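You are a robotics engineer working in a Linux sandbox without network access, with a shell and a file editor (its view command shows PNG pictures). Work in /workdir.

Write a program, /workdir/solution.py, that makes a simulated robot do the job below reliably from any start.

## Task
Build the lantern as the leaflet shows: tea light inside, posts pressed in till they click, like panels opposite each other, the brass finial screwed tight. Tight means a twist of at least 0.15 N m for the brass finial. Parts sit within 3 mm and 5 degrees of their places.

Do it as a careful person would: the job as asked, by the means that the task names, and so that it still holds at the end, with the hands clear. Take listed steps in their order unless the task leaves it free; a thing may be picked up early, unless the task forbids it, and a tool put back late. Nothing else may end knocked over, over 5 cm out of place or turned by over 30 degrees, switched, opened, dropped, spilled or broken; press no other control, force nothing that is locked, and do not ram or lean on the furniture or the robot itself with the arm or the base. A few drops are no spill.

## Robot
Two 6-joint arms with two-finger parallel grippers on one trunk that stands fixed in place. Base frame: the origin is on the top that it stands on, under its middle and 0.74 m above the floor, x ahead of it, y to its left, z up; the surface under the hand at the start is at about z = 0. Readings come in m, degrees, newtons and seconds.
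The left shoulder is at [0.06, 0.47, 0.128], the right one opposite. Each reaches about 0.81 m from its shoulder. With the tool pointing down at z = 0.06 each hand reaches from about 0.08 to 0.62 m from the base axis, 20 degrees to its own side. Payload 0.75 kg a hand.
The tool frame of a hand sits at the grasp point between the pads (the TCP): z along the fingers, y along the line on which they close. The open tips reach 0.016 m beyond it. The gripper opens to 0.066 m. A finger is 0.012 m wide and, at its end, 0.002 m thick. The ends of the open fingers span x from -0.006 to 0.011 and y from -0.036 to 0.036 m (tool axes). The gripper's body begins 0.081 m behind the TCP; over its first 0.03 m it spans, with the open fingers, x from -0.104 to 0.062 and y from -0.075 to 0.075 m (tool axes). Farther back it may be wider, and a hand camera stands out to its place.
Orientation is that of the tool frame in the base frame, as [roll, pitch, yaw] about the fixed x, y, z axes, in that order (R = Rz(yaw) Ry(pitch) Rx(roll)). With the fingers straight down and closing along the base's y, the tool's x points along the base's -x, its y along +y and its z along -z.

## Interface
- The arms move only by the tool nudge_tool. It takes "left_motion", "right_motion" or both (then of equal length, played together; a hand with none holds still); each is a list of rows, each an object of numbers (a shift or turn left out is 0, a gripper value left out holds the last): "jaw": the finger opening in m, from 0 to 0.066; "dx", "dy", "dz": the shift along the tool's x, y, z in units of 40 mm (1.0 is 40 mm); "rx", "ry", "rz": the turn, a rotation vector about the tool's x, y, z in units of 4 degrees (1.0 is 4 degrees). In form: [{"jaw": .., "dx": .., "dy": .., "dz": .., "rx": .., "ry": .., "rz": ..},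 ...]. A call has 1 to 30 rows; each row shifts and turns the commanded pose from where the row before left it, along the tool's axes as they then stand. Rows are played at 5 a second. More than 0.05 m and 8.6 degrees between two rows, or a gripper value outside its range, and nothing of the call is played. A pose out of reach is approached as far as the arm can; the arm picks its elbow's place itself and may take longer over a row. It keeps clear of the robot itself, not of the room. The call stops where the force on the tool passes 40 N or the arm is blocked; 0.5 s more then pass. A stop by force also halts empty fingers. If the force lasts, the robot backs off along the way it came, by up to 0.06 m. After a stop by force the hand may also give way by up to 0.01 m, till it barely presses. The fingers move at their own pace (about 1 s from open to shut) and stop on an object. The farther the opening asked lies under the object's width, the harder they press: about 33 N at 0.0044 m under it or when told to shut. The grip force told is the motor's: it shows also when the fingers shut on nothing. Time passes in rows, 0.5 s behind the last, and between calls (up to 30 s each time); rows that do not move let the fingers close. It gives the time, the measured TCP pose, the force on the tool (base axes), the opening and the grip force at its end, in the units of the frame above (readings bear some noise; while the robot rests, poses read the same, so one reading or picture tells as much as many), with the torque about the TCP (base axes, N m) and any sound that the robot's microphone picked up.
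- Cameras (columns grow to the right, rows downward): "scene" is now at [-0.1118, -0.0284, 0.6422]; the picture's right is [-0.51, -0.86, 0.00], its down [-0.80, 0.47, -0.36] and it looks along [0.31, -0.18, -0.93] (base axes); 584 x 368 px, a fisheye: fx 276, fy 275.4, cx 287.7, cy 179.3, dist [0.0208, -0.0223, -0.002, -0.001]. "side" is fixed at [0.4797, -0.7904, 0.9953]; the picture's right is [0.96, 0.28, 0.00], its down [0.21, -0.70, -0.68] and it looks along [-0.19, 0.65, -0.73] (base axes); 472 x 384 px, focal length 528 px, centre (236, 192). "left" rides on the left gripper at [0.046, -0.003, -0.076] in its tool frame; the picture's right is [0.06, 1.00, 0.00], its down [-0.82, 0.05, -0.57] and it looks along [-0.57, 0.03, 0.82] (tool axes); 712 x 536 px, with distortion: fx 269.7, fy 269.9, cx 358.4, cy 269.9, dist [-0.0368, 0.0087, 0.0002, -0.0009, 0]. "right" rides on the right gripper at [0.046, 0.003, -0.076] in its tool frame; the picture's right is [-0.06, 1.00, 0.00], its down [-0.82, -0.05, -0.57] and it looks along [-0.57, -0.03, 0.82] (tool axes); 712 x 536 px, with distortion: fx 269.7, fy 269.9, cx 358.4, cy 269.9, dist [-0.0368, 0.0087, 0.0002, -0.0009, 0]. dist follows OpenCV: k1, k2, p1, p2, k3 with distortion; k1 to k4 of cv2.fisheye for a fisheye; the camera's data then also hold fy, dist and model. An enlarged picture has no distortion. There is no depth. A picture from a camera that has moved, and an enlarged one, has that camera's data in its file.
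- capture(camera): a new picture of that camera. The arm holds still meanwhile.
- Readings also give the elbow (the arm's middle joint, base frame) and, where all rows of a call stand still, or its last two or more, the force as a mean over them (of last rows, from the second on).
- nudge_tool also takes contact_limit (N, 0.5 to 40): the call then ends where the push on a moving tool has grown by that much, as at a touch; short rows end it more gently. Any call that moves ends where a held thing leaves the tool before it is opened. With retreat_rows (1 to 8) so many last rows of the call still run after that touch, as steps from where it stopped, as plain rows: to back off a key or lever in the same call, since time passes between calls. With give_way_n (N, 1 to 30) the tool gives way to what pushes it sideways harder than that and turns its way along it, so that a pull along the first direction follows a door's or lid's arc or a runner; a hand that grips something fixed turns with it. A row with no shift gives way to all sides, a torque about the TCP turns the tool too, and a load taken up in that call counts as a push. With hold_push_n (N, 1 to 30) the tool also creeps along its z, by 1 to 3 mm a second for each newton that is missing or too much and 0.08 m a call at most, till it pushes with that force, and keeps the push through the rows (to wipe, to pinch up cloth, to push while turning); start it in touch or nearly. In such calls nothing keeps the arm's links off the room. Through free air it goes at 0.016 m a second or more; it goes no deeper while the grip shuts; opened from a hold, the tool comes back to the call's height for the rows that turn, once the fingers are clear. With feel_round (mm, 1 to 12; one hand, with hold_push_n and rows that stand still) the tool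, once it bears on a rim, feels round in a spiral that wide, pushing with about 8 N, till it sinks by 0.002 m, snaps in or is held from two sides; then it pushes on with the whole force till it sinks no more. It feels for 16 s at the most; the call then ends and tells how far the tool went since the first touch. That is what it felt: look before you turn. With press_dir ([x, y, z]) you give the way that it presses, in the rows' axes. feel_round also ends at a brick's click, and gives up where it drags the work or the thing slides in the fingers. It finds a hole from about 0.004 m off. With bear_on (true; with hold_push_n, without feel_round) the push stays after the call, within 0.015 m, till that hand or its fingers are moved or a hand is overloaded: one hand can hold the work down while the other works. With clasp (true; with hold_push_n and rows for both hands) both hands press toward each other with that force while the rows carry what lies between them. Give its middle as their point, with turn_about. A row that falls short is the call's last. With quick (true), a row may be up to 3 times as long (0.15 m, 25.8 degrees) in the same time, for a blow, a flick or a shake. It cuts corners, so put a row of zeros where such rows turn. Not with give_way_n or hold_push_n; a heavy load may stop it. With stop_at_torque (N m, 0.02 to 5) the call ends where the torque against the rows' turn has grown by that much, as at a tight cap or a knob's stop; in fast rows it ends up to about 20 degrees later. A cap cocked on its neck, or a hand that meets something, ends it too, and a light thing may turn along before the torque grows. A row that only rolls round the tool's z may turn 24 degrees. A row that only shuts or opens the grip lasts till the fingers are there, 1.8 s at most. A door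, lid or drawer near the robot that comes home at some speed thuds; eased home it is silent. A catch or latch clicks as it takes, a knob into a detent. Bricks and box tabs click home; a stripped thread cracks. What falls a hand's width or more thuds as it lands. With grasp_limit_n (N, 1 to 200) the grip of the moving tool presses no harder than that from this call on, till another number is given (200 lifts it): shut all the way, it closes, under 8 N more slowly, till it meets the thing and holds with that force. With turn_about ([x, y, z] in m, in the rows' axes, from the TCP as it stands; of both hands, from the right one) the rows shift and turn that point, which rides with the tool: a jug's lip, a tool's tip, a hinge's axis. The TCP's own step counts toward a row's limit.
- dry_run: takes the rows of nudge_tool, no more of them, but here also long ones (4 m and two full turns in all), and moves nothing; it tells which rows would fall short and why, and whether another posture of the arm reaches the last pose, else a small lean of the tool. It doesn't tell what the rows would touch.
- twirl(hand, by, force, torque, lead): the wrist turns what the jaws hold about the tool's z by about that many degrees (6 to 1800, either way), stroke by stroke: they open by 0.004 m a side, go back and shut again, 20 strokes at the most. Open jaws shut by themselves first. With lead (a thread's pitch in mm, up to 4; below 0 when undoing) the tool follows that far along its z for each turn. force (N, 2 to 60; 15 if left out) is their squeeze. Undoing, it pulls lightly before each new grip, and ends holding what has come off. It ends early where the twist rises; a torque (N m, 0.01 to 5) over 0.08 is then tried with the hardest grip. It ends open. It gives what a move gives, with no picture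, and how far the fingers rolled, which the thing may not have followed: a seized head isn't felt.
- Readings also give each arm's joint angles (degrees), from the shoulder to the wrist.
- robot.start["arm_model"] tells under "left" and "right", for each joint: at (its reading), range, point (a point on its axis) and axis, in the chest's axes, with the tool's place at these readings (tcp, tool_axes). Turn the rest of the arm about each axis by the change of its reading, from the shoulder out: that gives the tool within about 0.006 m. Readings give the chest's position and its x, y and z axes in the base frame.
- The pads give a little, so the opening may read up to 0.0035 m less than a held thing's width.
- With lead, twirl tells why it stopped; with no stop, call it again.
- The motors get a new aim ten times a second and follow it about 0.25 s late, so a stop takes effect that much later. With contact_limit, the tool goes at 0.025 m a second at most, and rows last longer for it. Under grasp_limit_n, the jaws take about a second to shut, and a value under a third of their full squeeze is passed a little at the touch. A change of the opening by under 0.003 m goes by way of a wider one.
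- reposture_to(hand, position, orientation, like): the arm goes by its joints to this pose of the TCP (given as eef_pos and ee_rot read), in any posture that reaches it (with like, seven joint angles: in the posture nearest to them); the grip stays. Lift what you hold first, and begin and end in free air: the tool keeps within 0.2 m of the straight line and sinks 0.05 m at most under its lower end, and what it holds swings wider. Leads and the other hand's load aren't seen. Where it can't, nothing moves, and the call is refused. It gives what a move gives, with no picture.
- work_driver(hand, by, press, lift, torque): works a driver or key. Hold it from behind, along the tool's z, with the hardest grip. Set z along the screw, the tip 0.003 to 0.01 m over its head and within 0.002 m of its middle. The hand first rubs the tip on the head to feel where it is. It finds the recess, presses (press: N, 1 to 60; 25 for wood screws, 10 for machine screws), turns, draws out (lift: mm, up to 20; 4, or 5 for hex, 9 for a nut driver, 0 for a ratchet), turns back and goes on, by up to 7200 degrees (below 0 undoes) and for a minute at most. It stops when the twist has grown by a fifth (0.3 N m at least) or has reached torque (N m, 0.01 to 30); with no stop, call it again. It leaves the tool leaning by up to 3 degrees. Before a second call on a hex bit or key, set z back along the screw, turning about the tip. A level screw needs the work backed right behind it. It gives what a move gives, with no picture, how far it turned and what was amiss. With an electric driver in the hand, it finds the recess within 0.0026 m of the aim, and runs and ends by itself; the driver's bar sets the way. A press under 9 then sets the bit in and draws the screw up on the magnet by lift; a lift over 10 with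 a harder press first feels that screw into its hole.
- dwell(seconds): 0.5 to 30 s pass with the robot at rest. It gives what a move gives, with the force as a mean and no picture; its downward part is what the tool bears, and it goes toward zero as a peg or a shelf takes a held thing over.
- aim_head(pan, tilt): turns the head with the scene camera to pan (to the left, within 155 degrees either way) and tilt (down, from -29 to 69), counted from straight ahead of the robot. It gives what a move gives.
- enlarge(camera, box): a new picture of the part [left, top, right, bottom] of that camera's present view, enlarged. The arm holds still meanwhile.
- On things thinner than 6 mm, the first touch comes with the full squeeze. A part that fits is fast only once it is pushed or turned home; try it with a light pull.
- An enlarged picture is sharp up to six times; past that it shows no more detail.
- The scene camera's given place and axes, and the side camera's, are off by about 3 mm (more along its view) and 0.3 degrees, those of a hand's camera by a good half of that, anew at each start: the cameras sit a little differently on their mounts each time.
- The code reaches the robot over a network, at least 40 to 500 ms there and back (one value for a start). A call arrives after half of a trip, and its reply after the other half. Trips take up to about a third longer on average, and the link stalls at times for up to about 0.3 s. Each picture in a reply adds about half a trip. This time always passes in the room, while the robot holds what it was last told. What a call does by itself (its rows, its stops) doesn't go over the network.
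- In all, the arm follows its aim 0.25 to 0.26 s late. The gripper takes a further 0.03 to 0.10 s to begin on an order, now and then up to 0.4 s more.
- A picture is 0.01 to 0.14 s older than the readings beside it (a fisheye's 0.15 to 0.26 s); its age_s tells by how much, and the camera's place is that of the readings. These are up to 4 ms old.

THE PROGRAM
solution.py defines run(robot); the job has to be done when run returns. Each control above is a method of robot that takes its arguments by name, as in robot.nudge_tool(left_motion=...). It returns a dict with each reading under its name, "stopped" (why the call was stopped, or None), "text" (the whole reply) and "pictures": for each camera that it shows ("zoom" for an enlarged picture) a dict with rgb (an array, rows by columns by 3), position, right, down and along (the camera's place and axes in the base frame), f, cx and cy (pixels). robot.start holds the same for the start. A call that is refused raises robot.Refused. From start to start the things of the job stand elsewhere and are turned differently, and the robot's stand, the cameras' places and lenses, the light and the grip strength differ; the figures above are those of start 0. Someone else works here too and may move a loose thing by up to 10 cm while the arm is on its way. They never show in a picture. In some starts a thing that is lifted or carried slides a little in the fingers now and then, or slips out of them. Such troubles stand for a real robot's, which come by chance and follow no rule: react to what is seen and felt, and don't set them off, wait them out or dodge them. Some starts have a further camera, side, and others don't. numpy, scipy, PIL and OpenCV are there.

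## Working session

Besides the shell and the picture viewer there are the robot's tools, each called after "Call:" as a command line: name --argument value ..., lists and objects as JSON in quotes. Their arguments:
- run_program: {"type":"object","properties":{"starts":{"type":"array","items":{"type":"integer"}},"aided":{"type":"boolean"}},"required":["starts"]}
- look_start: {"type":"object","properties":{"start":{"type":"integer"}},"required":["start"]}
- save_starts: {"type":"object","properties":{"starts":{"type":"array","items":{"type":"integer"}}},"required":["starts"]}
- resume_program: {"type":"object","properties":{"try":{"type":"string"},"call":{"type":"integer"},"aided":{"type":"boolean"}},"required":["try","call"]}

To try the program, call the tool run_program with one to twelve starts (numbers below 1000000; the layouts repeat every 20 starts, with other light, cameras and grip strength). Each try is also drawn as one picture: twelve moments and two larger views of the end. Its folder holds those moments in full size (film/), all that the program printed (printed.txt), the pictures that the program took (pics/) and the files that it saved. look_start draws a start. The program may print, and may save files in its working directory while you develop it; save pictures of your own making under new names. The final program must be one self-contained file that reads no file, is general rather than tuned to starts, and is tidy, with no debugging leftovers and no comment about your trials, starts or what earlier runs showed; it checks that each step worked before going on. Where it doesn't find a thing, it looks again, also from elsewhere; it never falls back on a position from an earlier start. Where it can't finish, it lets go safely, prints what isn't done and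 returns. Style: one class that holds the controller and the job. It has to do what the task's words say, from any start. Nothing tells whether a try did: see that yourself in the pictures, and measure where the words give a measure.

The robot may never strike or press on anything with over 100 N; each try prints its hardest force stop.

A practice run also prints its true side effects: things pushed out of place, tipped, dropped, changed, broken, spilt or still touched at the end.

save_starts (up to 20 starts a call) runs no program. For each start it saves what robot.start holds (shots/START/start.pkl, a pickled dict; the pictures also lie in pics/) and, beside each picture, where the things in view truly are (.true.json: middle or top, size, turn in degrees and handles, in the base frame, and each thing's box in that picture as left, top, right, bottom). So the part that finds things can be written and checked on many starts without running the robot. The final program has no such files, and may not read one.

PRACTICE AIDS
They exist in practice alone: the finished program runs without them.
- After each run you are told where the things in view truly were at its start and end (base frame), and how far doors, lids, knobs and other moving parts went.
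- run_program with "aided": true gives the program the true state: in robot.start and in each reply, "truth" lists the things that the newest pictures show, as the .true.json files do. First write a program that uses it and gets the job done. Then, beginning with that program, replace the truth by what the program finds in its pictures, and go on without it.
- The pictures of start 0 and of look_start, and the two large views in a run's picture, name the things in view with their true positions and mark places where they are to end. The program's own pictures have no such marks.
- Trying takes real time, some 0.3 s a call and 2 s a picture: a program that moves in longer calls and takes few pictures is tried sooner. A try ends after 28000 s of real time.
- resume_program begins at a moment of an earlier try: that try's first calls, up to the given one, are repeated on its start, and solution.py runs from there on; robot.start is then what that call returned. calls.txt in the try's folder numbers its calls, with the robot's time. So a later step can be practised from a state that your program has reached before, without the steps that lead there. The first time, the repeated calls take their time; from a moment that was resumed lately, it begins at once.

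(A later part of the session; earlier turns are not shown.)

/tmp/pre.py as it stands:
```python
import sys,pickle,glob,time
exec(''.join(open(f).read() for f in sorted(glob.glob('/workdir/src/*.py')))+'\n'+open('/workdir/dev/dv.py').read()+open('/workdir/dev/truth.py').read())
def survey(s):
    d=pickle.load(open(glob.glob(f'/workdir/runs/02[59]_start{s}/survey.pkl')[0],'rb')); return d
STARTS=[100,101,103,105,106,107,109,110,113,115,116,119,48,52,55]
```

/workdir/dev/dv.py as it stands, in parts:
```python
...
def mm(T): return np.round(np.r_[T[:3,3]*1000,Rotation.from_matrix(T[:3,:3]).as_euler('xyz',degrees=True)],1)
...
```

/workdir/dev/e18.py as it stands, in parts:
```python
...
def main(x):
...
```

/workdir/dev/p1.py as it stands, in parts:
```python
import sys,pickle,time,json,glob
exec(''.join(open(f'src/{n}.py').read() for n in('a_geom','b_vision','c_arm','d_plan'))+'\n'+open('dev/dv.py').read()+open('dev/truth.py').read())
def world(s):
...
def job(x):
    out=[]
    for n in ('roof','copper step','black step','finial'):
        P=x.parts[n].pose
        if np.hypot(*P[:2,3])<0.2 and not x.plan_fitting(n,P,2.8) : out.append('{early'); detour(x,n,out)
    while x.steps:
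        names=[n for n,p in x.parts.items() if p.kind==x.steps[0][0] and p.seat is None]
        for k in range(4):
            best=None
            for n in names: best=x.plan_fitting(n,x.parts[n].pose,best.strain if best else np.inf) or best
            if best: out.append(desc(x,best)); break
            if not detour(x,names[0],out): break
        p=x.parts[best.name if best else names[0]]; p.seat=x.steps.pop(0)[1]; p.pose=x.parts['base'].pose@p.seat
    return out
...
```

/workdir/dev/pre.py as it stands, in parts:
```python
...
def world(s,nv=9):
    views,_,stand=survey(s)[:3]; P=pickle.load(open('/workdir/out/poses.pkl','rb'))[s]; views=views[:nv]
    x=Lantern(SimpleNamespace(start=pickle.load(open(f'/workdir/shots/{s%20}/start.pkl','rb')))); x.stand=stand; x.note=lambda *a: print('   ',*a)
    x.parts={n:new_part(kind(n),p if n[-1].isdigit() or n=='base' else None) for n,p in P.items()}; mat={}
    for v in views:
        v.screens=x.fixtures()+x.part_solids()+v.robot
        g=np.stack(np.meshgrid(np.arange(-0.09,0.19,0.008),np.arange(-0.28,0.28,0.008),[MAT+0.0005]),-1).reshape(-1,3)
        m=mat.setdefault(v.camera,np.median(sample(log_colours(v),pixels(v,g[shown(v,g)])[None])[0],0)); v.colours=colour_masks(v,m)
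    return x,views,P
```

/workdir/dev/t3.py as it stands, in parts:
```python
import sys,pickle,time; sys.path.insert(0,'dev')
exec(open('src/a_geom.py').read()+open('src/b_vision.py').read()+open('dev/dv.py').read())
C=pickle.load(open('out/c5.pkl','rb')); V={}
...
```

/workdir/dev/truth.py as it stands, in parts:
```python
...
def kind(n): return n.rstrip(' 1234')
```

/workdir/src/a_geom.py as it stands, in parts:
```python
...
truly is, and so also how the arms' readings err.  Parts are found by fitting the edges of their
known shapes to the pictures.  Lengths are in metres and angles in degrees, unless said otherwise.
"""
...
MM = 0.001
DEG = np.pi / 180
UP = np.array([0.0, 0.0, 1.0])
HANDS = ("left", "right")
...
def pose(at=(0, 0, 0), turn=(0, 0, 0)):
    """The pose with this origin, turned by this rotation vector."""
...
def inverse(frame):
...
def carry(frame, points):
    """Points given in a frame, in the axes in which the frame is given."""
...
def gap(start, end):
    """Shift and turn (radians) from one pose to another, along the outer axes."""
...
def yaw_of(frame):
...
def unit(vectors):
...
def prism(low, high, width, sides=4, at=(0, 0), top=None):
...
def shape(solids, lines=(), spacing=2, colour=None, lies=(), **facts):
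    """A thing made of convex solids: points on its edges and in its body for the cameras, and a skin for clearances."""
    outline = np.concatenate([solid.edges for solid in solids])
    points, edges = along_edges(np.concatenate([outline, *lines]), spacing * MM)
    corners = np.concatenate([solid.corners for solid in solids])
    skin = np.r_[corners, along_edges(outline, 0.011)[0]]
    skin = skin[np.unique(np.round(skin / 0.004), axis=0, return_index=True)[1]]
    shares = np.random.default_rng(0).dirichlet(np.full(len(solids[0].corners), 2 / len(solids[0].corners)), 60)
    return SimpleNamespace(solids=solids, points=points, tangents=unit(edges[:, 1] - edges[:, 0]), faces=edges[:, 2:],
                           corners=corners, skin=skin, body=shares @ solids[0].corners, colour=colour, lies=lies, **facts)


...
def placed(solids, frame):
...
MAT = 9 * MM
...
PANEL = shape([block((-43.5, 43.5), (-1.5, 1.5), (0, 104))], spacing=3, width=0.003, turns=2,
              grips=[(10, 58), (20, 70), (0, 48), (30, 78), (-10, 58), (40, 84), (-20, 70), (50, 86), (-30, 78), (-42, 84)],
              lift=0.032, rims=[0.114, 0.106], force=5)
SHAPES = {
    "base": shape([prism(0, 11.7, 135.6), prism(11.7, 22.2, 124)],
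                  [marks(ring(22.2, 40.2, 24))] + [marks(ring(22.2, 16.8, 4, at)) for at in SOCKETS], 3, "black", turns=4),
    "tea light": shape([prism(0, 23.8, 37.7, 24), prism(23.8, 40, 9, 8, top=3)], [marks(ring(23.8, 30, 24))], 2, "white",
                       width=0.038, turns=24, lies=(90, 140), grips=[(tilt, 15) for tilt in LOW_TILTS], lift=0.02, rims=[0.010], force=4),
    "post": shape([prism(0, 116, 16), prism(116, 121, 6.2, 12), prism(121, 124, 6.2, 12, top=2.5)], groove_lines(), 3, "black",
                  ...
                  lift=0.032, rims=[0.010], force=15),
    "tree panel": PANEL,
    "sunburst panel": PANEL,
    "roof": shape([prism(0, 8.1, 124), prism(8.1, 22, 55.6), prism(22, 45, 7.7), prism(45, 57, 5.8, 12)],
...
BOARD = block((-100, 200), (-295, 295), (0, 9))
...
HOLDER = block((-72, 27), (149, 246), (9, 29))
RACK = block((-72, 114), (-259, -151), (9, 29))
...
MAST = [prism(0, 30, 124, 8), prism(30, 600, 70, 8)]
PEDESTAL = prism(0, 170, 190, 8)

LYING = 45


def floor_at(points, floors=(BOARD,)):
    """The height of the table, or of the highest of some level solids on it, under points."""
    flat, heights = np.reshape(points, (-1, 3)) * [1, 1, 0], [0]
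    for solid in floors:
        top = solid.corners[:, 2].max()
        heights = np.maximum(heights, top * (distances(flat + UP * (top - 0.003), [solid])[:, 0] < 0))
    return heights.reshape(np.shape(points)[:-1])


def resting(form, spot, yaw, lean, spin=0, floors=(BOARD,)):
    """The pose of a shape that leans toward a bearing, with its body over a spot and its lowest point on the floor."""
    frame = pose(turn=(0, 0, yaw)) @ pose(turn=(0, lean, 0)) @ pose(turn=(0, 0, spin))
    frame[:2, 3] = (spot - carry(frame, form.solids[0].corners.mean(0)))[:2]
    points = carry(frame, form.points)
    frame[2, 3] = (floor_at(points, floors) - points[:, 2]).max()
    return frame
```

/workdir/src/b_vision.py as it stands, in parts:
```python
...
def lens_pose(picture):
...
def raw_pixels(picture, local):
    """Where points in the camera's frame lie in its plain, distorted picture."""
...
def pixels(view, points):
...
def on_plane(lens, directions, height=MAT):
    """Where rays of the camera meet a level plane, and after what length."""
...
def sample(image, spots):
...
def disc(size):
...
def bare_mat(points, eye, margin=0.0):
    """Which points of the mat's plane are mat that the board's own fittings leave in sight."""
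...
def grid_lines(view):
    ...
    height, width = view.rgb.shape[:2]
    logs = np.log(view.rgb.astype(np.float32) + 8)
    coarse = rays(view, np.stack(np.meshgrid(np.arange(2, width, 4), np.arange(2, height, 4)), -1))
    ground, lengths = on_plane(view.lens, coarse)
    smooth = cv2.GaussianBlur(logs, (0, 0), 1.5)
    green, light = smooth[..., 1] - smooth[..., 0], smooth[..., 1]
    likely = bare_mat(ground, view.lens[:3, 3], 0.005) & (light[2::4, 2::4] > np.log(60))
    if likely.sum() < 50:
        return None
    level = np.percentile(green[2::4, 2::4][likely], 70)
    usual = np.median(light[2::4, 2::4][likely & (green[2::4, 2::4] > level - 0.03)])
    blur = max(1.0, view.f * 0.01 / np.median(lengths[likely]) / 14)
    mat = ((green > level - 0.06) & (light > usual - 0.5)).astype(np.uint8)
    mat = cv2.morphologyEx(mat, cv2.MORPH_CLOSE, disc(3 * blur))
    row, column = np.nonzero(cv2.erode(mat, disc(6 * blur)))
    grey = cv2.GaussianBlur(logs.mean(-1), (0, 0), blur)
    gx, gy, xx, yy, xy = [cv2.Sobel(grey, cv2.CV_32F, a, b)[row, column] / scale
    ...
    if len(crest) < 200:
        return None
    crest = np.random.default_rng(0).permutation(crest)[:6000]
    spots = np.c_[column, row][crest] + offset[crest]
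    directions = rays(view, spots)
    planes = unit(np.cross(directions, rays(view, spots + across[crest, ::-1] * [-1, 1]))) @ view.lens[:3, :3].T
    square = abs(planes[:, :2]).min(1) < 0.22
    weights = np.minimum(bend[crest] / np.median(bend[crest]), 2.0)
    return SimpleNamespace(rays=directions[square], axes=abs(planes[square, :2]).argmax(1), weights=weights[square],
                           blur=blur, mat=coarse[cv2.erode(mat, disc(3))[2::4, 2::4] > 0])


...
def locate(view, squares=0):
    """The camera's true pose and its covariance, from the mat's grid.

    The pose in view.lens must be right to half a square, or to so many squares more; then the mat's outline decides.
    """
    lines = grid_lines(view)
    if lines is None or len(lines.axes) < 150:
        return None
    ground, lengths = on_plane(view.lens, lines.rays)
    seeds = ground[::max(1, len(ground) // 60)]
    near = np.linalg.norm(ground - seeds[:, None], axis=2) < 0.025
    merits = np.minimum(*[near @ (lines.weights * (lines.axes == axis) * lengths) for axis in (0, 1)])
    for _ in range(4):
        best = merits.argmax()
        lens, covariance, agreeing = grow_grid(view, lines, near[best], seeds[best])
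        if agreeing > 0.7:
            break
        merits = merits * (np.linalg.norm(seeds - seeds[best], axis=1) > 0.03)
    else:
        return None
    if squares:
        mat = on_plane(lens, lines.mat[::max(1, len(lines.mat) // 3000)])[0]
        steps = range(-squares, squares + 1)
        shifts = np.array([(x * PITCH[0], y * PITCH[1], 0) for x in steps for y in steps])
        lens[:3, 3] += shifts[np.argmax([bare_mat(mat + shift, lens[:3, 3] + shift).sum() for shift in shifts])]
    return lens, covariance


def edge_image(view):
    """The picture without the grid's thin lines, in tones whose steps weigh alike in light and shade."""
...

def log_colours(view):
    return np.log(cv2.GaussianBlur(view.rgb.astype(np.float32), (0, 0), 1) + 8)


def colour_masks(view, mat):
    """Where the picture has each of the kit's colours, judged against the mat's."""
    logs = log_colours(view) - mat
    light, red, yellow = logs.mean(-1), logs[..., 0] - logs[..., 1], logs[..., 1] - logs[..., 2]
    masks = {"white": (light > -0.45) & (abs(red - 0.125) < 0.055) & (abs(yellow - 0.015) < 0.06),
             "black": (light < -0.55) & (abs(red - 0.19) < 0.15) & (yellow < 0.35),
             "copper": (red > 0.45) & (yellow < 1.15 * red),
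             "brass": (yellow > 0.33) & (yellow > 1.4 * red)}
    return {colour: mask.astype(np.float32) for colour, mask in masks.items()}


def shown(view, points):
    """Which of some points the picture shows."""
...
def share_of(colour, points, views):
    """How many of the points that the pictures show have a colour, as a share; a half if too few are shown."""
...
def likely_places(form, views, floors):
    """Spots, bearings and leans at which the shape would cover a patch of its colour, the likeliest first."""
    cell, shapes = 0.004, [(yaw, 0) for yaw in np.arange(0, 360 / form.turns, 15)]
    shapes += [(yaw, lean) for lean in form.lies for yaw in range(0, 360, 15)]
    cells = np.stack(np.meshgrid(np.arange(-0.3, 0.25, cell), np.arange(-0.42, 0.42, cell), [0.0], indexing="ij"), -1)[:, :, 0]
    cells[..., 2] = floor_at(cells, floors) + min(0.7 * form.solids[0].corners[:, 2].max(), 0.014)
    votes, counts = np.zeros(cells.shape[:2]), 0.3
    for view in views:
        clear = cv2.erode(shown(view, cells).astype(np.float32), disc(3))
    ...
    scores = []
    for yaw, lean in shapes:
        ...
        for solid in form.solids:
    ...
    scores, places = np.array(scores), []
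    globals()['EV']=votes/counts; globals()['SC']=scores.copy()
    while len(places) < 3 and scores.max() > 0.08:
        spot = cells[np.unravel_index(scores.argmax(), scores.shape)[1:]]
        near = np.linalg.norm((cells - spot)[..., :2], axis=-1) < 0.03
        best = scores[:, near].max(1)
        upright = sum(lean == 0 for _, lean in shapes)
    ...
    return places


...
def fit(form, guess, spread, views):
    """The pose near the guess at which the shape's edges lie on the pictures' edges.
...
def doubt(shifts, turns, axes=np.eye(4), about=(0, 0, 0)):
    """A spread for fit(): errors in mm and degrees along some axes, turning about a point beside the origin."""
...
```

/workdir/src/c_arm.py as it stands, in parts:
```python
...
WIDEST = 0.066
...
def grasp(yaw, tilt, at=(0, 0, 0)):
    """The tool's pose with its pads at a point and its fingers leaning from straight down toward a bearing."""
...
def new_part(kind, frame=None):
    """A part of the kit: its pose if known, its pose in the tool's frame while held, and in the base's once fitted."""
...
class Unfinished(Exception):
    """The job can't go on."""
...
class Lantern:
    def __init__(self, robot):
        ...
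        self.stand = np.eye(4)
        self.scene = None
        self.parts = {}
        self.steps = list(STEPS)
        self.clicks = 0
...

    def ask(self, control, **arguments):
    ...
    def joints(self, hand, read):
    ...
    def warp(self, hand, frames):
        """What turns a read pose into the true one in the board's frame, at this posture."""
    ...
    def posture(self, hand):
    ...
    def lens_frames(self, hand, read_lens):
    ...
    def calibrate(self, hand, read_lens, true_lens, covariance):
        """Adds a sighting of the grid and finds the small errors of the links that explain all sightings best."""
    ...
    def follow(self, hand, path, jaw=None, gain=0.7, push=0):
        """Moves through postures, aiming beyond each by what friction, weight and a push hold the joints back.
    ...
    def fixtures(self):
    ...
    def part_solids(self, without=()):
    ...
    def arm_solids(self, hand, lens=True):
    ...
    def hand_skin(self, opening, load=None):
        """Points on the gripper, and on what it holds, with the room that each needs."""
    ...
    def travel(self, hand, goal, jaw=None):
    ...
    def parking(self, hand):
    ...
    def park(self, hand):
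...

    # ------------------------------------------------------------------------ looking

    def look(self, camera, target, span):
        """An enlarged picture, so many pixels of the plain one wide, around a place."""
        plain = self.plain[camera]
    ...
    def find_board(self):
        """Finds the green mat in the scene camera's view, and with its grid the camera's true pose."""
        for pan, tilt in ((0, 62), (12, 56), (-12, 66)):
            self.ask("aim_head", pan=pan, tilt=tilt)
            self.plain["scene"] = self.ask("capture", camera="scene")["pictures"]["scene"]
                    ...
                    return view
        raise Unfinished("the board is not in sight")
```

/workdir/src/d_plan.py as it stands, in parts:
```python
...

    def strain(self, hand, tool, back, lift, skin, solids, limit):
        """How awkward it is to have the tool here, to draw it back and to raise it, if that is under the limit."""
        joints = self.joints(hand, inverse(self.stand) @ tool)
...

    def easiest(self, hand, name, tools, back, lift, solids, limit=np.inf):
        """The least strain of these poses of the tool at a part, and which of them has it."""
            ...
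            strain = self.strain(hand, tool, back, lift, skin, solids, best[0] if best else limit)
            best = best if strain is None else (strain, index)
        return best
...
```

View /workdir/out/a.png

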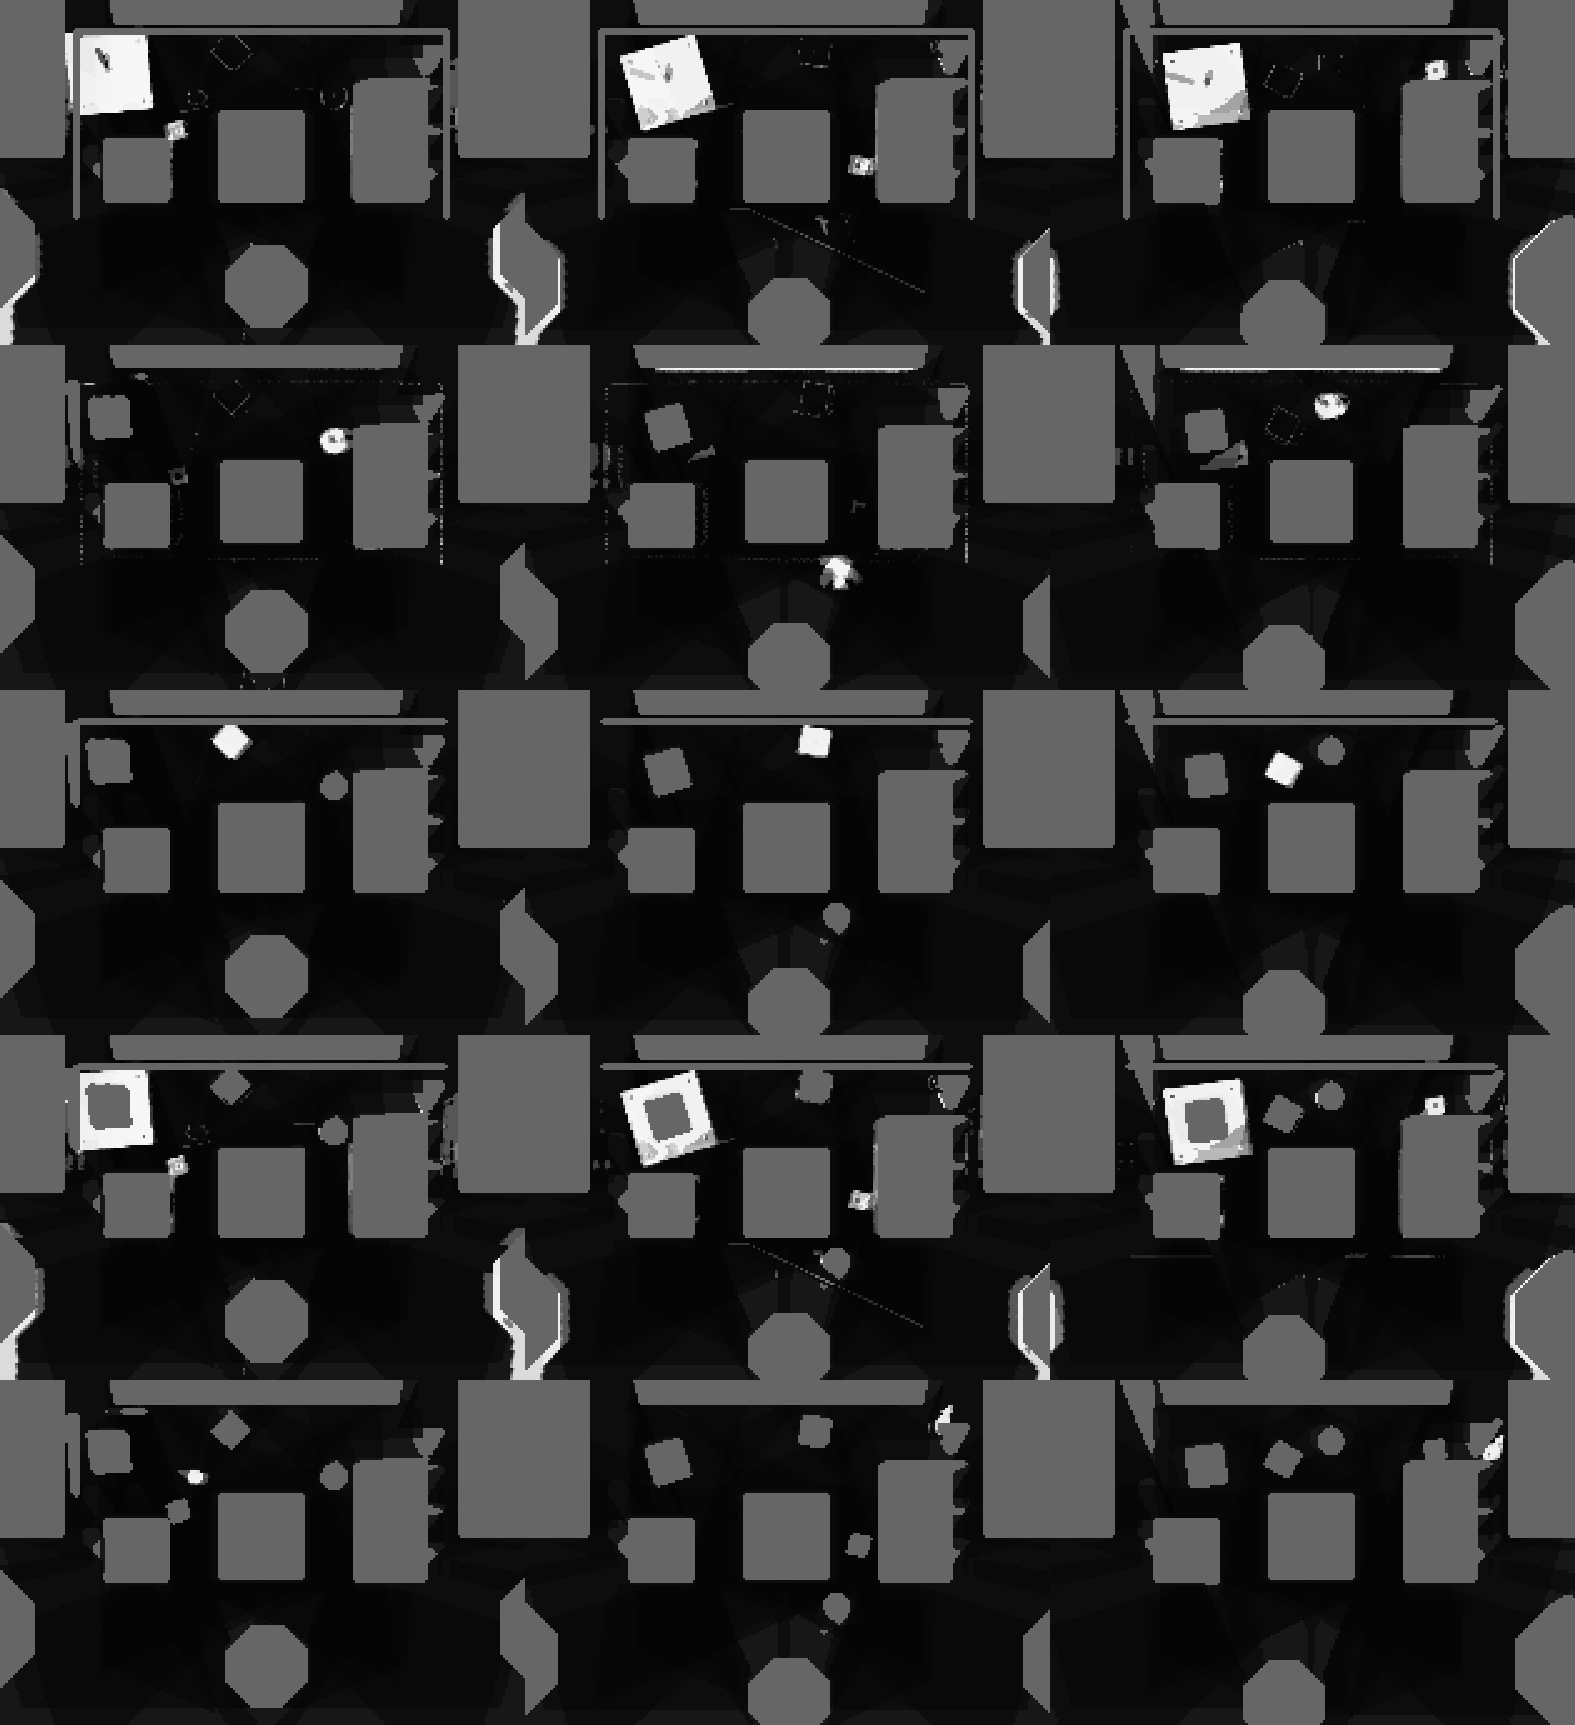

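```bash
cd /workdir; python3 - <<'E'
s=open('src/a_geom.py').read()
s=s.replace("PEDESTAL = prism(0, 170, 190, 8)","PEDESTAL = prism(0, 170, 204, 8)")
s=s.replace('''LYING = 45
''','''LYING = 45

POST_HOLES = [pose((x * MM, y * MM, MAT)) for x in (5, -50) for y in (225, 170)]
PANEL_SLOTS = [pose((x * MM, -0.205, MAT), (0, 0, 90)) for x in (-57, -5, 47, 99)]
PANEL_COLOURS = {"tree panel": "copper", "sunburst panel": "brass"}
LOOSE = ("roof", "tea light", "copper step", "black step", "finial")
LOOKOUTS = np.array([(0.16, -0.22, 0), (0.02, -0.28, 0), (0, 0.28, 0), (0.14, 0.2, 0), (0.14, 0, 0), (0, 0.11, 0), (0, -0.11, 0),
                     (-0.14, 0.22, 0), (-0.14, -0.22, 0), (-0.12, 0, 0)])
''')
open('src/a_geom.py','w').write(s)
s=open('src/b_vision.py').read()
s=s.replace("min(0.7 * form.solids[0]","min(0.55 * form.solids[0]")
s=s.replace("    globals()['EV']=votes/counts; globals()['SC']=scores.copy()\n","")
s=s.replace('''    return SimpleNamespace(rays=directions[square], axes=abs(planes[square, :2]).argmax(1), weights=weights[square],
                           blur=blur, mat=coarse[cv2.erode(mat, disc(3))[2::4, 2::4] > 0])''','''    plain = cv2.erode(mat, disc(3))[2::4, 2::4] > 0
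    return SimpleNamespace(rays=directions[square], axes=abs(planes[square, :2]).argmax(1), weights=weights[square],
                           blur=blur, mat=coarse[plain], colour=np.median(smooth[2::4, 2::4][plain], 0))''')
s=s.replace('''    """The camera's true pose and its covariance, from the mat's grid.
''','''    """The camera's true pose and its covariance, from the mat's grid, and the mat's colour as it sees it.
''')
s=s.replace("    return lens, covariance\n\n\ndef edge_image","    return SimpleNamespace(lens=lens, covariance=covariance, colour=lines.colour)\n\n\ndef edge_image")
s=s.replace('''def log_colours(view):
    return np.log(cv2.GaussianBlur(view.rgb.astype(np.float32), (0, 0), 1) + 8)


''','')
s=s.replace("logs = log_colours(view) - mat","logs = np.log(cv2.GaussianBlur(view.rgb.astype(np.float32), (0, 0), 1) + 8) - mat")
s=s.replace("        near = np.linalg.norm((cells - spot)[..., :2], axis=-1) < 0.03\n","        near = np.linalg.norm((cells - spot)[..., :2], axis=-1) < 0.02 + np.ptp(form.corners, axis=0).max() / 2\n")
open('src/b_vision.py','w').write(s)

s=open('src/c_arm.py').read()
i=s.index('    # ------------------------------------------------------------------------ looking')
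s=s[:i].rstrip()+'\n'
s=s.replace("        self.scene = None\n","        self.scene = None\n        self.mat_colours = {}\n")
open('src/c_arm.py','w').write(s)
E
cat > src/d_look.py <<'E'

    # ------------------------------------------------------------------------ looking

    def look(self, camera, target, span):
        """An enlarged picture, so many pixels of the plain one wide, around a place."""
        plain = self.plain[camera]
        height, width = plain["rgb"].shape[:2]
        lens = self.scene if camera == "scene" else self.tool(camera) @ self.arms[camera].mount
        half = np.array([span, span if camera == "scene" else span * height / width]) / 2
        middle = np.clip(raw_pixels(plain, carry(inverse(lens), [target]))[0], half, np.array([width, height]) - half)
        box = [int(round(edge)) for edge in np.r_[middle - half, middle + half]]
        picture = self.ask("enlarge", camera=camera, box=box)["pictures"]["zoom"]
        view = SimpleNamespace(rgb=picture["rgb"], f=picture["f"], centre=np.array([picture["cx"], picture["cy"]]) - 0.5,
                               lens=lens, located=False)
        if camera != "scene":
            read = lens_pose(picture)
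            view.lens = self.warp(camera, self.lens_frames(camera, read)) @ read
            sure = len(self.arms[camera].sightings) >= 3
            found = locate(view, 0 if sure else 3)
            if found and (not sure or (abs(gap(view.lens, found.lens)) < [4 * MM] * 3 + [DEG] * 3).all()):
                self.calibrate(camera, read, found.lens, found.covariance)
                self.mat_colours.setdefault(camera, found.colour)
                view.lens, view.located = found.lens, True
        view.tones = edge_image(view)
        view.colours = colour_masks(view, self.mat_colours.get(camera, self.mat_colours.get("scene", 0)))
        view.robot = [solid for hand in HANDS for solid in self.arm_solids(hand, hand != camera)]
        return view

    def screen(self, name, views):
        """Notes in each picture what may hide a part."""
        others = self.fixtures() + self.part_solids([name])
        for view in views:
            view.screens = others + view.robot
        return views

    def measure(self, name, guess, spread, views):
        """Fits a part to pictures, and judges by its edges and its colour whether it is really there."""
        form = self.parts[name].shape
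        seen = fit(form, guess, spread, self.screen(name, views))
        seen.share = share_of(form.colour, carry(seen.pose, form.body), views) if form.colour else 1
        seen.there = seen.match > 0.24 and seen.share > 0.4 and seen.points > 30
        return seen

    def find_board(self):
        """Finds the green mat in the scene camera's view, and with its grid the camera's true pose."""
        for pan, tilt in ((0, 62), (12, 56), (-12, 66)):
            self.ask("aim_head", pan=pan, tilt=tilt)
            self.plain["scene"] = self.ask("capture", camera="scene")["pictures"]["scene"]
            self.scene = read = lens_pose(self.plain["scene"])
            view = self.look("scene", on_plane(read, UP)[0], 280)
            logs = np.log(cv2.GaussianBlur(view.rgb.astype(np.float32), (0, 0), 2) + 8)
            green = (logs[..., 1] - logs[..., 0]) * (logs[..., 1] > np.log(60)) - (logs[..., 1] <= np.log(60))
            green = np.clip(green, *np.percentile(green, (35, 92))).astype(np.float32)
            cells = level_grid(0.5, 0.6, 0.004, MAT)
            pattern = bare_mat(cells[90:185, 65:235], UP * 99).astype(np.float32)
            trials = []
            for yaw in range(-15, 16, 3):
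                frame = pose((0.3, 0, 0), (0, 0, yaw))
                flat = sample(green, pixels(view, carry(frame, cells)))
                _, score, _, (column, row) = cv2.minMaxLoc(cv2.matchTemplate(flat, pattern, cv2.TM_CCOEFF))
                trials.append((score, yaw, frame @ pose(((row - 90) * 0.004, (column - 65) * 0.004, 0))))
            view.lens = inverse(max(trials)[2]) @ read
            found = locate(view, 2)
            if found:
                self.scene, self.mat_colours["scene"] = found.lens, found.colour
                origin = on_plane(read, unit(inverse(self.scene)[:3, 3]), 0.0)[0]
                self.stand = inverse(pose(origin, (0, 0, yaw_of(read @ inverse(self.scene)))))
                if self.measure("base", pose(UP * MAT), doubt((2, 2, 0.1), (0.05, 0.05, 1)), [self.overview()]).there:
                    return
        raise Unfinished("the board is not in sight")

    def overview(self):
        return self.look("scene", np.array([-0.02, 0, 0]), 280)

    def scene_views(self):
        return [self.look("scene", np.array([-0.02, y, 0]), 180) for y in (0.17, -0.17)]

    def peer(self, spot):
        """A picture of a spot from above, by the hand that gets there most easily."""
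        solids, skin = self.fixtures() + self.part_solids(), self.hand_skin(WIDEST)
        options = [(self.strain(hand, tool, 0.01, 0.01, skin, solids, 3) + height * 12 + tilt / 50, hand, tool)
                   for hand in HANDS if self.arms[hand].held is None
                   for height in (0.17, 0.25) for tilt in (-15, 0) for yaw in range(-120, 121, 30)
                   for tool in [grasp(yaw, tilt, spot * [1, 1, 0] + carry(pose(turn=(0, 0, yaw)), (0.02, 0, height)))]]
        strain, hand, tool = min(options, key=lambda option: option[0])
        if strain == np.inf:
            return []
        self.make_room(hand)
        self.travel(hand, tool, WIDEST)
        return [self.look(hand, spot, 480)]

    def floors(self, name):
        """The level solids on which a part may have come to rest and be seen."""
        flat = [other for other in ("base", "roof") if self.parts[name].shape.colour != "black"
                and other in self.parts and self.parts[other].pose is not None]
        return [BOARD, HOLDER, RACK] + [solid for other in flat
                                        for solid in placed(SHAPES[other].solids[:2], self.parts[other].pose)]

    def search(self, name, views):
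        """The best fit of a part among the places where the pictures show its colour, or None."""
        form, floors, fits = self.parts[name].shape, self.floors(name), []
        for places in likely_places(form, self.screen(name, views), floors):
            close = sorted(views, key=lambda view: -shown(view, places[0][0] + form.body).sum() * view.f
                           / np.linalg.norm(view.lens[:3, 3] - places[0][0]))[:3]
            for spot, yaw, lean in places:
                guesses = [resting(form, spot, yaw, lean, 0, floors)]
                rim = carry(guesses[0], form.solids[0].corners)
                heights = floor_at(rim, floors)
                if not lean and np.ptp(heights) > 0:
                    down = np.round(unit((rim - rim.mean(0)).T @ (heights.mean() - heights) * [1, 1, 0]))
                    bearing = np.arctan2(down[1], down[0]) / DEG
                    slope = np.ptp(heights) / np.ptp(rim @ down) / DEG
                    guesses += [resting(form, spot, bearing, slope * share, yaw - bearing, floors) for share in (1, 1.6)]
                tilt = 3 if lean or len(guesses) > 1 else 0.3
                fits += [self.measure(name, guess, doubt((3.5, 3.5, tilt / 2), (tilt, tilt, 8), about=guess[:3, :3] @ form.body.mean(0)),
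                                      close) for guess in guesses]
            best = max(fits, key=lambda seen: seen.there + seen.match * (1 + seen.share))
            if best.there:
                return self.measure(name, best.pose, doubt((1, 1, 0.5), (1, 1, 2)), views)
        return max(fits, key=lambda seen: seen.match * seen.share, default=None)

    def find(self, name, views=()):
        """Finds a part in these pictures, else in new ones of the scene camera, else from above all over the table."""
        part, views = self.parts[name], list(views)
        last, part.pose = np.zeros(3) if part.pose is None else part.pose[:3, 3], None
        spots = sorted(LOOKOUTS, key=lambda spot: np.linalg.norm(spot - last) * last.any())
        peered = []
        for attempt in range(len(spots) + 4):
            seen = self.search(name, views) if views else None
            spot = carry(seen.pose, part.shape.body.mean(0)) if seen else None
            fresh = seen and seen.share > 0.3 and all(np.linalg.norm(spot - old) > 0.03 for old in peered)
            if seen and seen.there and not (fresh and seen.points < 120):
                part.pose = seen.pose
                return
            if fresh:
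                peered.append(spot)
                views += self.peer(spot)
            elif attempt == 0:
                self.make_room(None)
                views += self.scene_views()
            elif spots:
                views += self.peer(spots.pop(0))
        raise Unfinished(f"the {name} is nowhere to be seen")

    def survey(self):
        """Finds the board, learns the arms' errors over its grid, and finds every part."""
        for hand in HANDS:
            self.follow(hand, list(np.linspace(self.posture(hand), self.joints(hand, self.parking(hand)), 12)[1:]), WIDEST)
        self.parts["base"] = new_part("base", pose(UP * MAT))
        self.parts["base"].seat = np.eye(4)
        self.find_board()
        self.parts.update({f"post {index + 1}": new_part("post", hole) for index, hole in enumerate(POST_HOLES)})
        self.parts.update({f"panel {index + 1}": new_part("tree panel", slot) for index, slot in enumerate(PANEL_SLOTS)})
        views = self.scene_views()
        for hand, side in zip(HANDS, (1, -1)):
            for yaw, tilt, x, y, z in VANTAGES:
                if len(self.arms[hand].sightings) < 3:
                    self.travel(hand, grasp(yaw * side, tilt, np.array([x, y * side, z])))
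                    view = self.look(hand, on_plane(self.tool(hand) @ self.arms[hand].mount, np.array([0, -0.25, 1]))[0], 480)
                    views += [view] * view.located
            self.park(hand)
            if len(self.arms[hand].sightings) < 3:
                raise Unfinished(f"the {hand} hand's camera doesn't make out the mat")
        for name, part in self.parts.items():
            seen = self.measure(name, part.pose, doubt((1, 1, 0.2), (0.5, 0.5, 1)), views)
            part.pose = seen.pose if seen.there else None
        for name in LOOSE:
            self.parts[name] = new_part(name)
        for name, part in self.parts.items():
            if part.pose is None:
                self.find(name, views)
        self.sort_panels(views)

    def sort_panels(self, views):
        """Tells the copper panels from the gold ones."""
        def redness(name):
            face = carry(self.parts[name].pose, np.r_[PANEL.body, PANEL.points * [0.92, 0, 0.92] + UP * 0.004])
            return share_of("copper", face, self.screen(name, views)) - share_of("brass", face, views)
        names = sorted([name for name, part in self.parts.items() if part.shape is PANEL], key=redness)
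        for name in names[:2]:
            self.parts[name].kind = "sunburst panel"
E
git mv 2>/dev/null; mv src/d_plan.py src/e_plan.py
python3 - <<'E'
s=open('/workdir/src/a_geom.py').read()
s=s.replace('''PANEL_COLOURS = {"tree panel": "copper", "sunburst panel": "brass"}
''','')
s=s.replace('''LOOKOUTS =''','''VANTAGES = ((-90, 0, 0, 0.15, 0.22), (-20, -15, 0.08, 0.17, 0.21), (-110, 25, 0.03, 0.12, 0.19),
            (-60, -15, 0.1, 0.08, 0.19), (-45, 0, 0.06, 0.1, 0.2), (-75, -15, 0.12, 0.12, 0.18))
LOOKOUTS =''')
s=s.replace('''def floor_at(''','''def level_grid(half_x, half_y, cell, height):
    return np.stack(np.meshgrid(np.arange(-half_x, half_x, cell), np.arange(-half_y, half_y, cell), [height],
                                indexing="ij"), -1)[:, :, 0]


def floor_at(''')
open('/workdir/src/a_geom.py','w').write(s)
s=open('/workdir/src/b_vision.py').read()
import re
s=s.replace('''    cells = np.stack(np.meshgrid(np.arange(-0.3, 0.25, cell), np.arange(-0.42, 0.42, cell), [0.0], indexing="ij"), -1)[:, :, 0]
''','''    cells = level_grid(0.28, 0.42, 0.004, 0.0)
''').replace("    cell, shapes = 0.004, [(yaw, 0)","    shapes = [(yaw, 0)")
open('/workdir/src/b_vision.py','w').write(s)
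s=open('/workdir/src/e_plan.py').read()
a=s.index('    def strain('); b=s.index('    def easiest(')
t=s[a:b].replace('return None','return np.inf').replace('else None','else np.inf').replace('"""How awkward it is to have the tool here, to draw it back and to raise it, if that is under the limit."""','"""How awkward it is to have the tool here, to draw it back and to raise it; endless if over the limit."""').replace('solids, limit):','solids, limit=np.inf):')
s=s[:a]+t+s[b:]
s=s.replace("best = best if strain is None else (strain, index)","best = best if strain == np.inf else (strain, index)")
open('/workdir/src/e_plan.py','w').write(s)
s=open('/workdir/dev/pre.py').read()
s=s.replace("log_colours(v)","np.log(cv2.GaussianBlur(v.rgb.astype(np.float32),(0,0),1)+8)").replace("views=views[:nv]","views=views[1:nv]")
open('/workdir/dev/pre.py','w').write(s)
E
sed -i "s/'d_plan'/'d_look','e_plan'/" dev/p1.py
cat > /tmp/v.py <<'E'
exec(open('/workdir/dev/pre.py').read())
for s in map(int,sys.argv[1:]):
    x,views,P=world(s); row=[]
    for n in LOOSE:
        t=time.time(); r=x.search(n,views); f=SHAPES[n]; c=f.body.mean(0)
        if r is None: row.append(n+' none')
        else: row.append(f"{n[:3]} {'' if r.there else '**'}{np.linalg.norm(carry(r.pose,c)-carry(P[n],c))*1000:.1f}mm {np.arccos(min(1,r.pose[:3,2]@P[n][:3,2]))/DEG:.0f}d m{r.match:.2f} s{r.share:.2f} n{r.points} {time.time()-t:.0f}s")
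        x.parts[n].pose=P[n]
    for n in P:
        if 'panel' in n: x.parts[n].kind='tree panel'
    x.sort_panels(views)
    print(s,' | '.join(row),all(p.kind==kind(n) for n,p in x.parts.items()),flush=True)
E
export OMP_NUM_THREADS=1; time (python3 /tmp/v.py 100 101 103 105 106 107 109 110 & python3 /tmp/v.py 113 115 116 119 48 52 55; wait)
```

```text
100 roo 10.1mm 0d m0.38 s1.00 n1156 3s | tea 1.1mm 0d m0.37 s0.79 n310 4s | cop 4.8mm 1d m0.40 s0.98 n387 2s | bla 3.3mm 0d m0.41 s0.88 n352 2s | fin 3.4mm 0d m0.39 s0.94 n409 4s True
113 roo 10.1mm 0d m0.40 s0.72 n1198 3s | tea 3.7mm 0d m0.37 s0.83 n620 4s | cop 0.1mm 0d m0.45 s0.95 n585 2s | bla 2.3mm 1d m0.47 s0.88 n558 3s | fin 2.1mm 0d m0.32 s0.98 n579 4s True
115 roo 10.1mm 0d m0.36 s0.72 n1325 3s | tea 2.4mm 0d m0.30 s0.64 n395 4s | cop 3.4mm 1d m0.43 s1.00 n350 2s | bla 3.5mm 0d m0.37 s0.77 n304 2s | fin 3.3mm 0d m0.34 s0.94 n815 4s True
101 roo 10.1mm 0d m0.40 s0.96 n1417 4s | tea 2.1mm 0d m0.40 s0.87 n464 4s | cop 3.4mm 0d m0.44 s0.99 n402 2s | bla **415.3mm 0d m0.17 s0.99 n116 2s | fin 0.1mm 0d m0.36 s0.98 n560 4s True
116 roo 10.1mm 0d m0.38 s0.96 n1585 3s | tea 3.2mm 0d m0.39 s0.78 n280 4s | cop 3.4mm 0d m0.40 s0.96 n612 2s | bla 2.3mm 0d m0.48 s0.83 n606 2s | fin 0.6mm 10d m0.34 s0.98 n296 4s True
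103 roo 0.2mm 0d m0.38 s0.92 n1501 2s | tea 1.2mm 0d m0.32 s0.91 n439 4s | cop 4.8mm 0d m0.41 s0.96 n495 2s | bla 3.0mm 0d m0.43 s0.89 n335 2s | fin 0.9mm 1d m0.30 s0.96 n261 4s True
119 roo 10.1mm 0d m0.36 s0.97 n1424 3s | tea 2.6mm 0d m0.37 s0.78 n678 4s | cop 3.4mm 0d m0.40 s0.95 n581 2s | bla 2.2mm 0d m0.40 s0.91 n282 2s | fin 2.8mm 0d m0.33 s0.87 n230 3s True
105 roo 10.1mm 0d m0.40 s0.96 n1529 3s | tea 2.1mm 0d m0.38 s0.84 n806 4s | cop 3.4mm 0d m0.42 s0.96 n580 2s | bla 2.2mm 0d m0.48 s0.83 n430 2s | fin 3.3mm 1d m0.32 s0.95 n386 5s True
48 roo 10.1mm 0d m0.38 s0.94 n1463 3s | tea 0.1mm 0d m0.37 s0.84 n550 4s | cop 4.7mm 0d m0.43 s0.96 n346 2s | bla 0.1mm 0d m0.46 s0.82 n564 2s | fin 2.5mm 0d m0.31 s0.97 n484 4s True
106 roo 0.2mm 0d m0.39 s0.94 n1514 3s | tea 2.5mm 1d m0.32 s0.83 n545 4s | cop 4.7mm 0d m0.44 s0.98 n441 2s | bla 3.2mm 0d m0.40 s0.70 n744 2s | fin 4.1mm 91d m0.34 s0.75 n147 3s True
52 roo 10.1mm 0d m0.37 s0.96 n1606 3s | tea 3.4mm 1d m0.33 s0.85 n673 4s | cop 3.6mm 2d m0.36 s0.99 n485 3s | bla 3.1mm 0d m0.41 s0.91 n172 3s | fin 0.4mm 0d m0.30 s0.97 n921 4s True
107 roo 10.1mm 0d m0.39 s0.76 n1501 3s | tea 1.8mm 0d m0.38 s0.84 n650 4s | cop 3.4mm 1d m0.41 s1.00 n638 3s | bla 0.1mm 1d m0.49 s0.89 n774 3s | fin 0.1mm 0d m0.39 s0.99 n516 4s True
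55 roo 10.1mm 0d m0.40 s0.73 n1262 3s | tea 2.4mm 0d m0.31 s0.60 n366 3s | cop 3.3mm 0d m0.46 s1.00 n371 2s | bla 3.3mm 0d m0.41 s0.80 n276 1s | fin 3.3mm 0d m0.38 s0.97 n792 4s True
109 roo 10.1mm 0d m0.39 s0.95 n1601 2s | tea 3.6mm 0d m0.31 s0.81 n567 4s | cop 0.1mm 0d m0.44 s0.96 n411 2s | bla 0.9mm 0d m0.47 s0.77 n150 3s | fin 3.0mm 0d m0.38 s0.96 n318 3s True
110 roo 10.8mm 0d m0.32 s0.95 n755 3s | tea 1.6mm 3d m0.30 s0.76 n412 4s | cop 3.4mm 0d m0.42 s0.99 n419 2s | bla 2.3mm 0d m0.42 s0.82 n744 2s | fin 2.0mm 0d m0.37 s0.95 n702 4s True
real	2m6.897s
user	3m49.816s
sys	0m1.653s
```

```bash
cd /workdir; python3 - <<'E'
s=open('/workdir/src/a_geom.py').read()
s=s.replace('''    shares = np.random.default_rng(0).dirichlet(np.full(len(solids[0].corners), 2 / len(solids[0].corners)), 60)
''','''    main = solids[0].corners
    body = np.random.default_rng(0).dirichlet(np.full(len(main), 2 / len(main)), 30) @ main
''')
s=s.replace('''                           corners=corners, skin=skin, body=shares @ solids[0].corners, colour=colour, lies=lies, **facts)''','''                           corners=corners, skin=skin, body=np.r_[body, 2 * main.mean(0) - body], middle=main.mean(0),
                           colour=colour, lies=lies, **facts)''')
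s=s.replace("(spot - carry(frame, form.solids[0].corners.mean(0)))","(spot - carry(frame, form.middle))")
open('/workdir/src/a_geom.py','w').write(s)
s=open('/workdir/src/d_look.py').read()
s=s.replace("form.body.mean(0)","form.middle").replace("part.shape.body.mean(0)","part.shape.middle")
open('/workdir/src/d_look.py','w').write(s)
E
cat > /tmp/v2.py <<'E'
exec(open('/workdir/dev/pre.py').read())
x,views,P=world(101)
for n in LOOSE[:3]: x.parts[n].pose=P[n]
n='black step'; print(P[n][:3,3],[l[0] for l in likely_places(SHAPES[n],x.screen(n,views),x.floors(n))])
m=x.measure
def meas(*a):
    r=m(*a); print(mm(a[1]),mm(r.pose),r.match,r.share,r.points); return r
x.measure=meas; x.search(n,views)
E
python3 /tmp/v2.py
```

```text
[0.04 0.13 0.01] [(array([-0.28, -0.42,  0.01]), np.float64(0.0), 0), (array([-0.24, -0.42,  0.01]), np.float64(0.0), 0), (array([-0.26,  0.42,  0.01]), np.float64(0.0), 0)]
[-280. -420.    0.    0.    0.    0.] [-280.5 -420.5    0.     0.    -0.     1.6] 0.12142872155800272 0.9015625 154
[-280. -420.    0.    0.    0.   15.] [-280.  -420.5    0.     0.    -0.    17.3] 0.15356484095492226 0.9169271 154
[-244. -420.    0.    0.    0.    0.] [-243.7 -421.2    0.     0.    -0.    -0.3] 0.1527928376980583 0.89413685 113
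[-244. -420.    0.    0.    0.   75.] [-244.1 -420.     0.    -0.    -0.    75.4] 0.13096110196702876 0.9081321 112
[-260.  416.    0.    0.    0.    0.] [-261.1  418.     0.    -0.    -0.    -0.6] 0.1517223073619887 0.9895833 115
[-260.  416.    0.    0.    0.   75.] [-260.6  419.5    0.    -0.     0.    72.8] 0.1754356484228801 0.9903409 116
```

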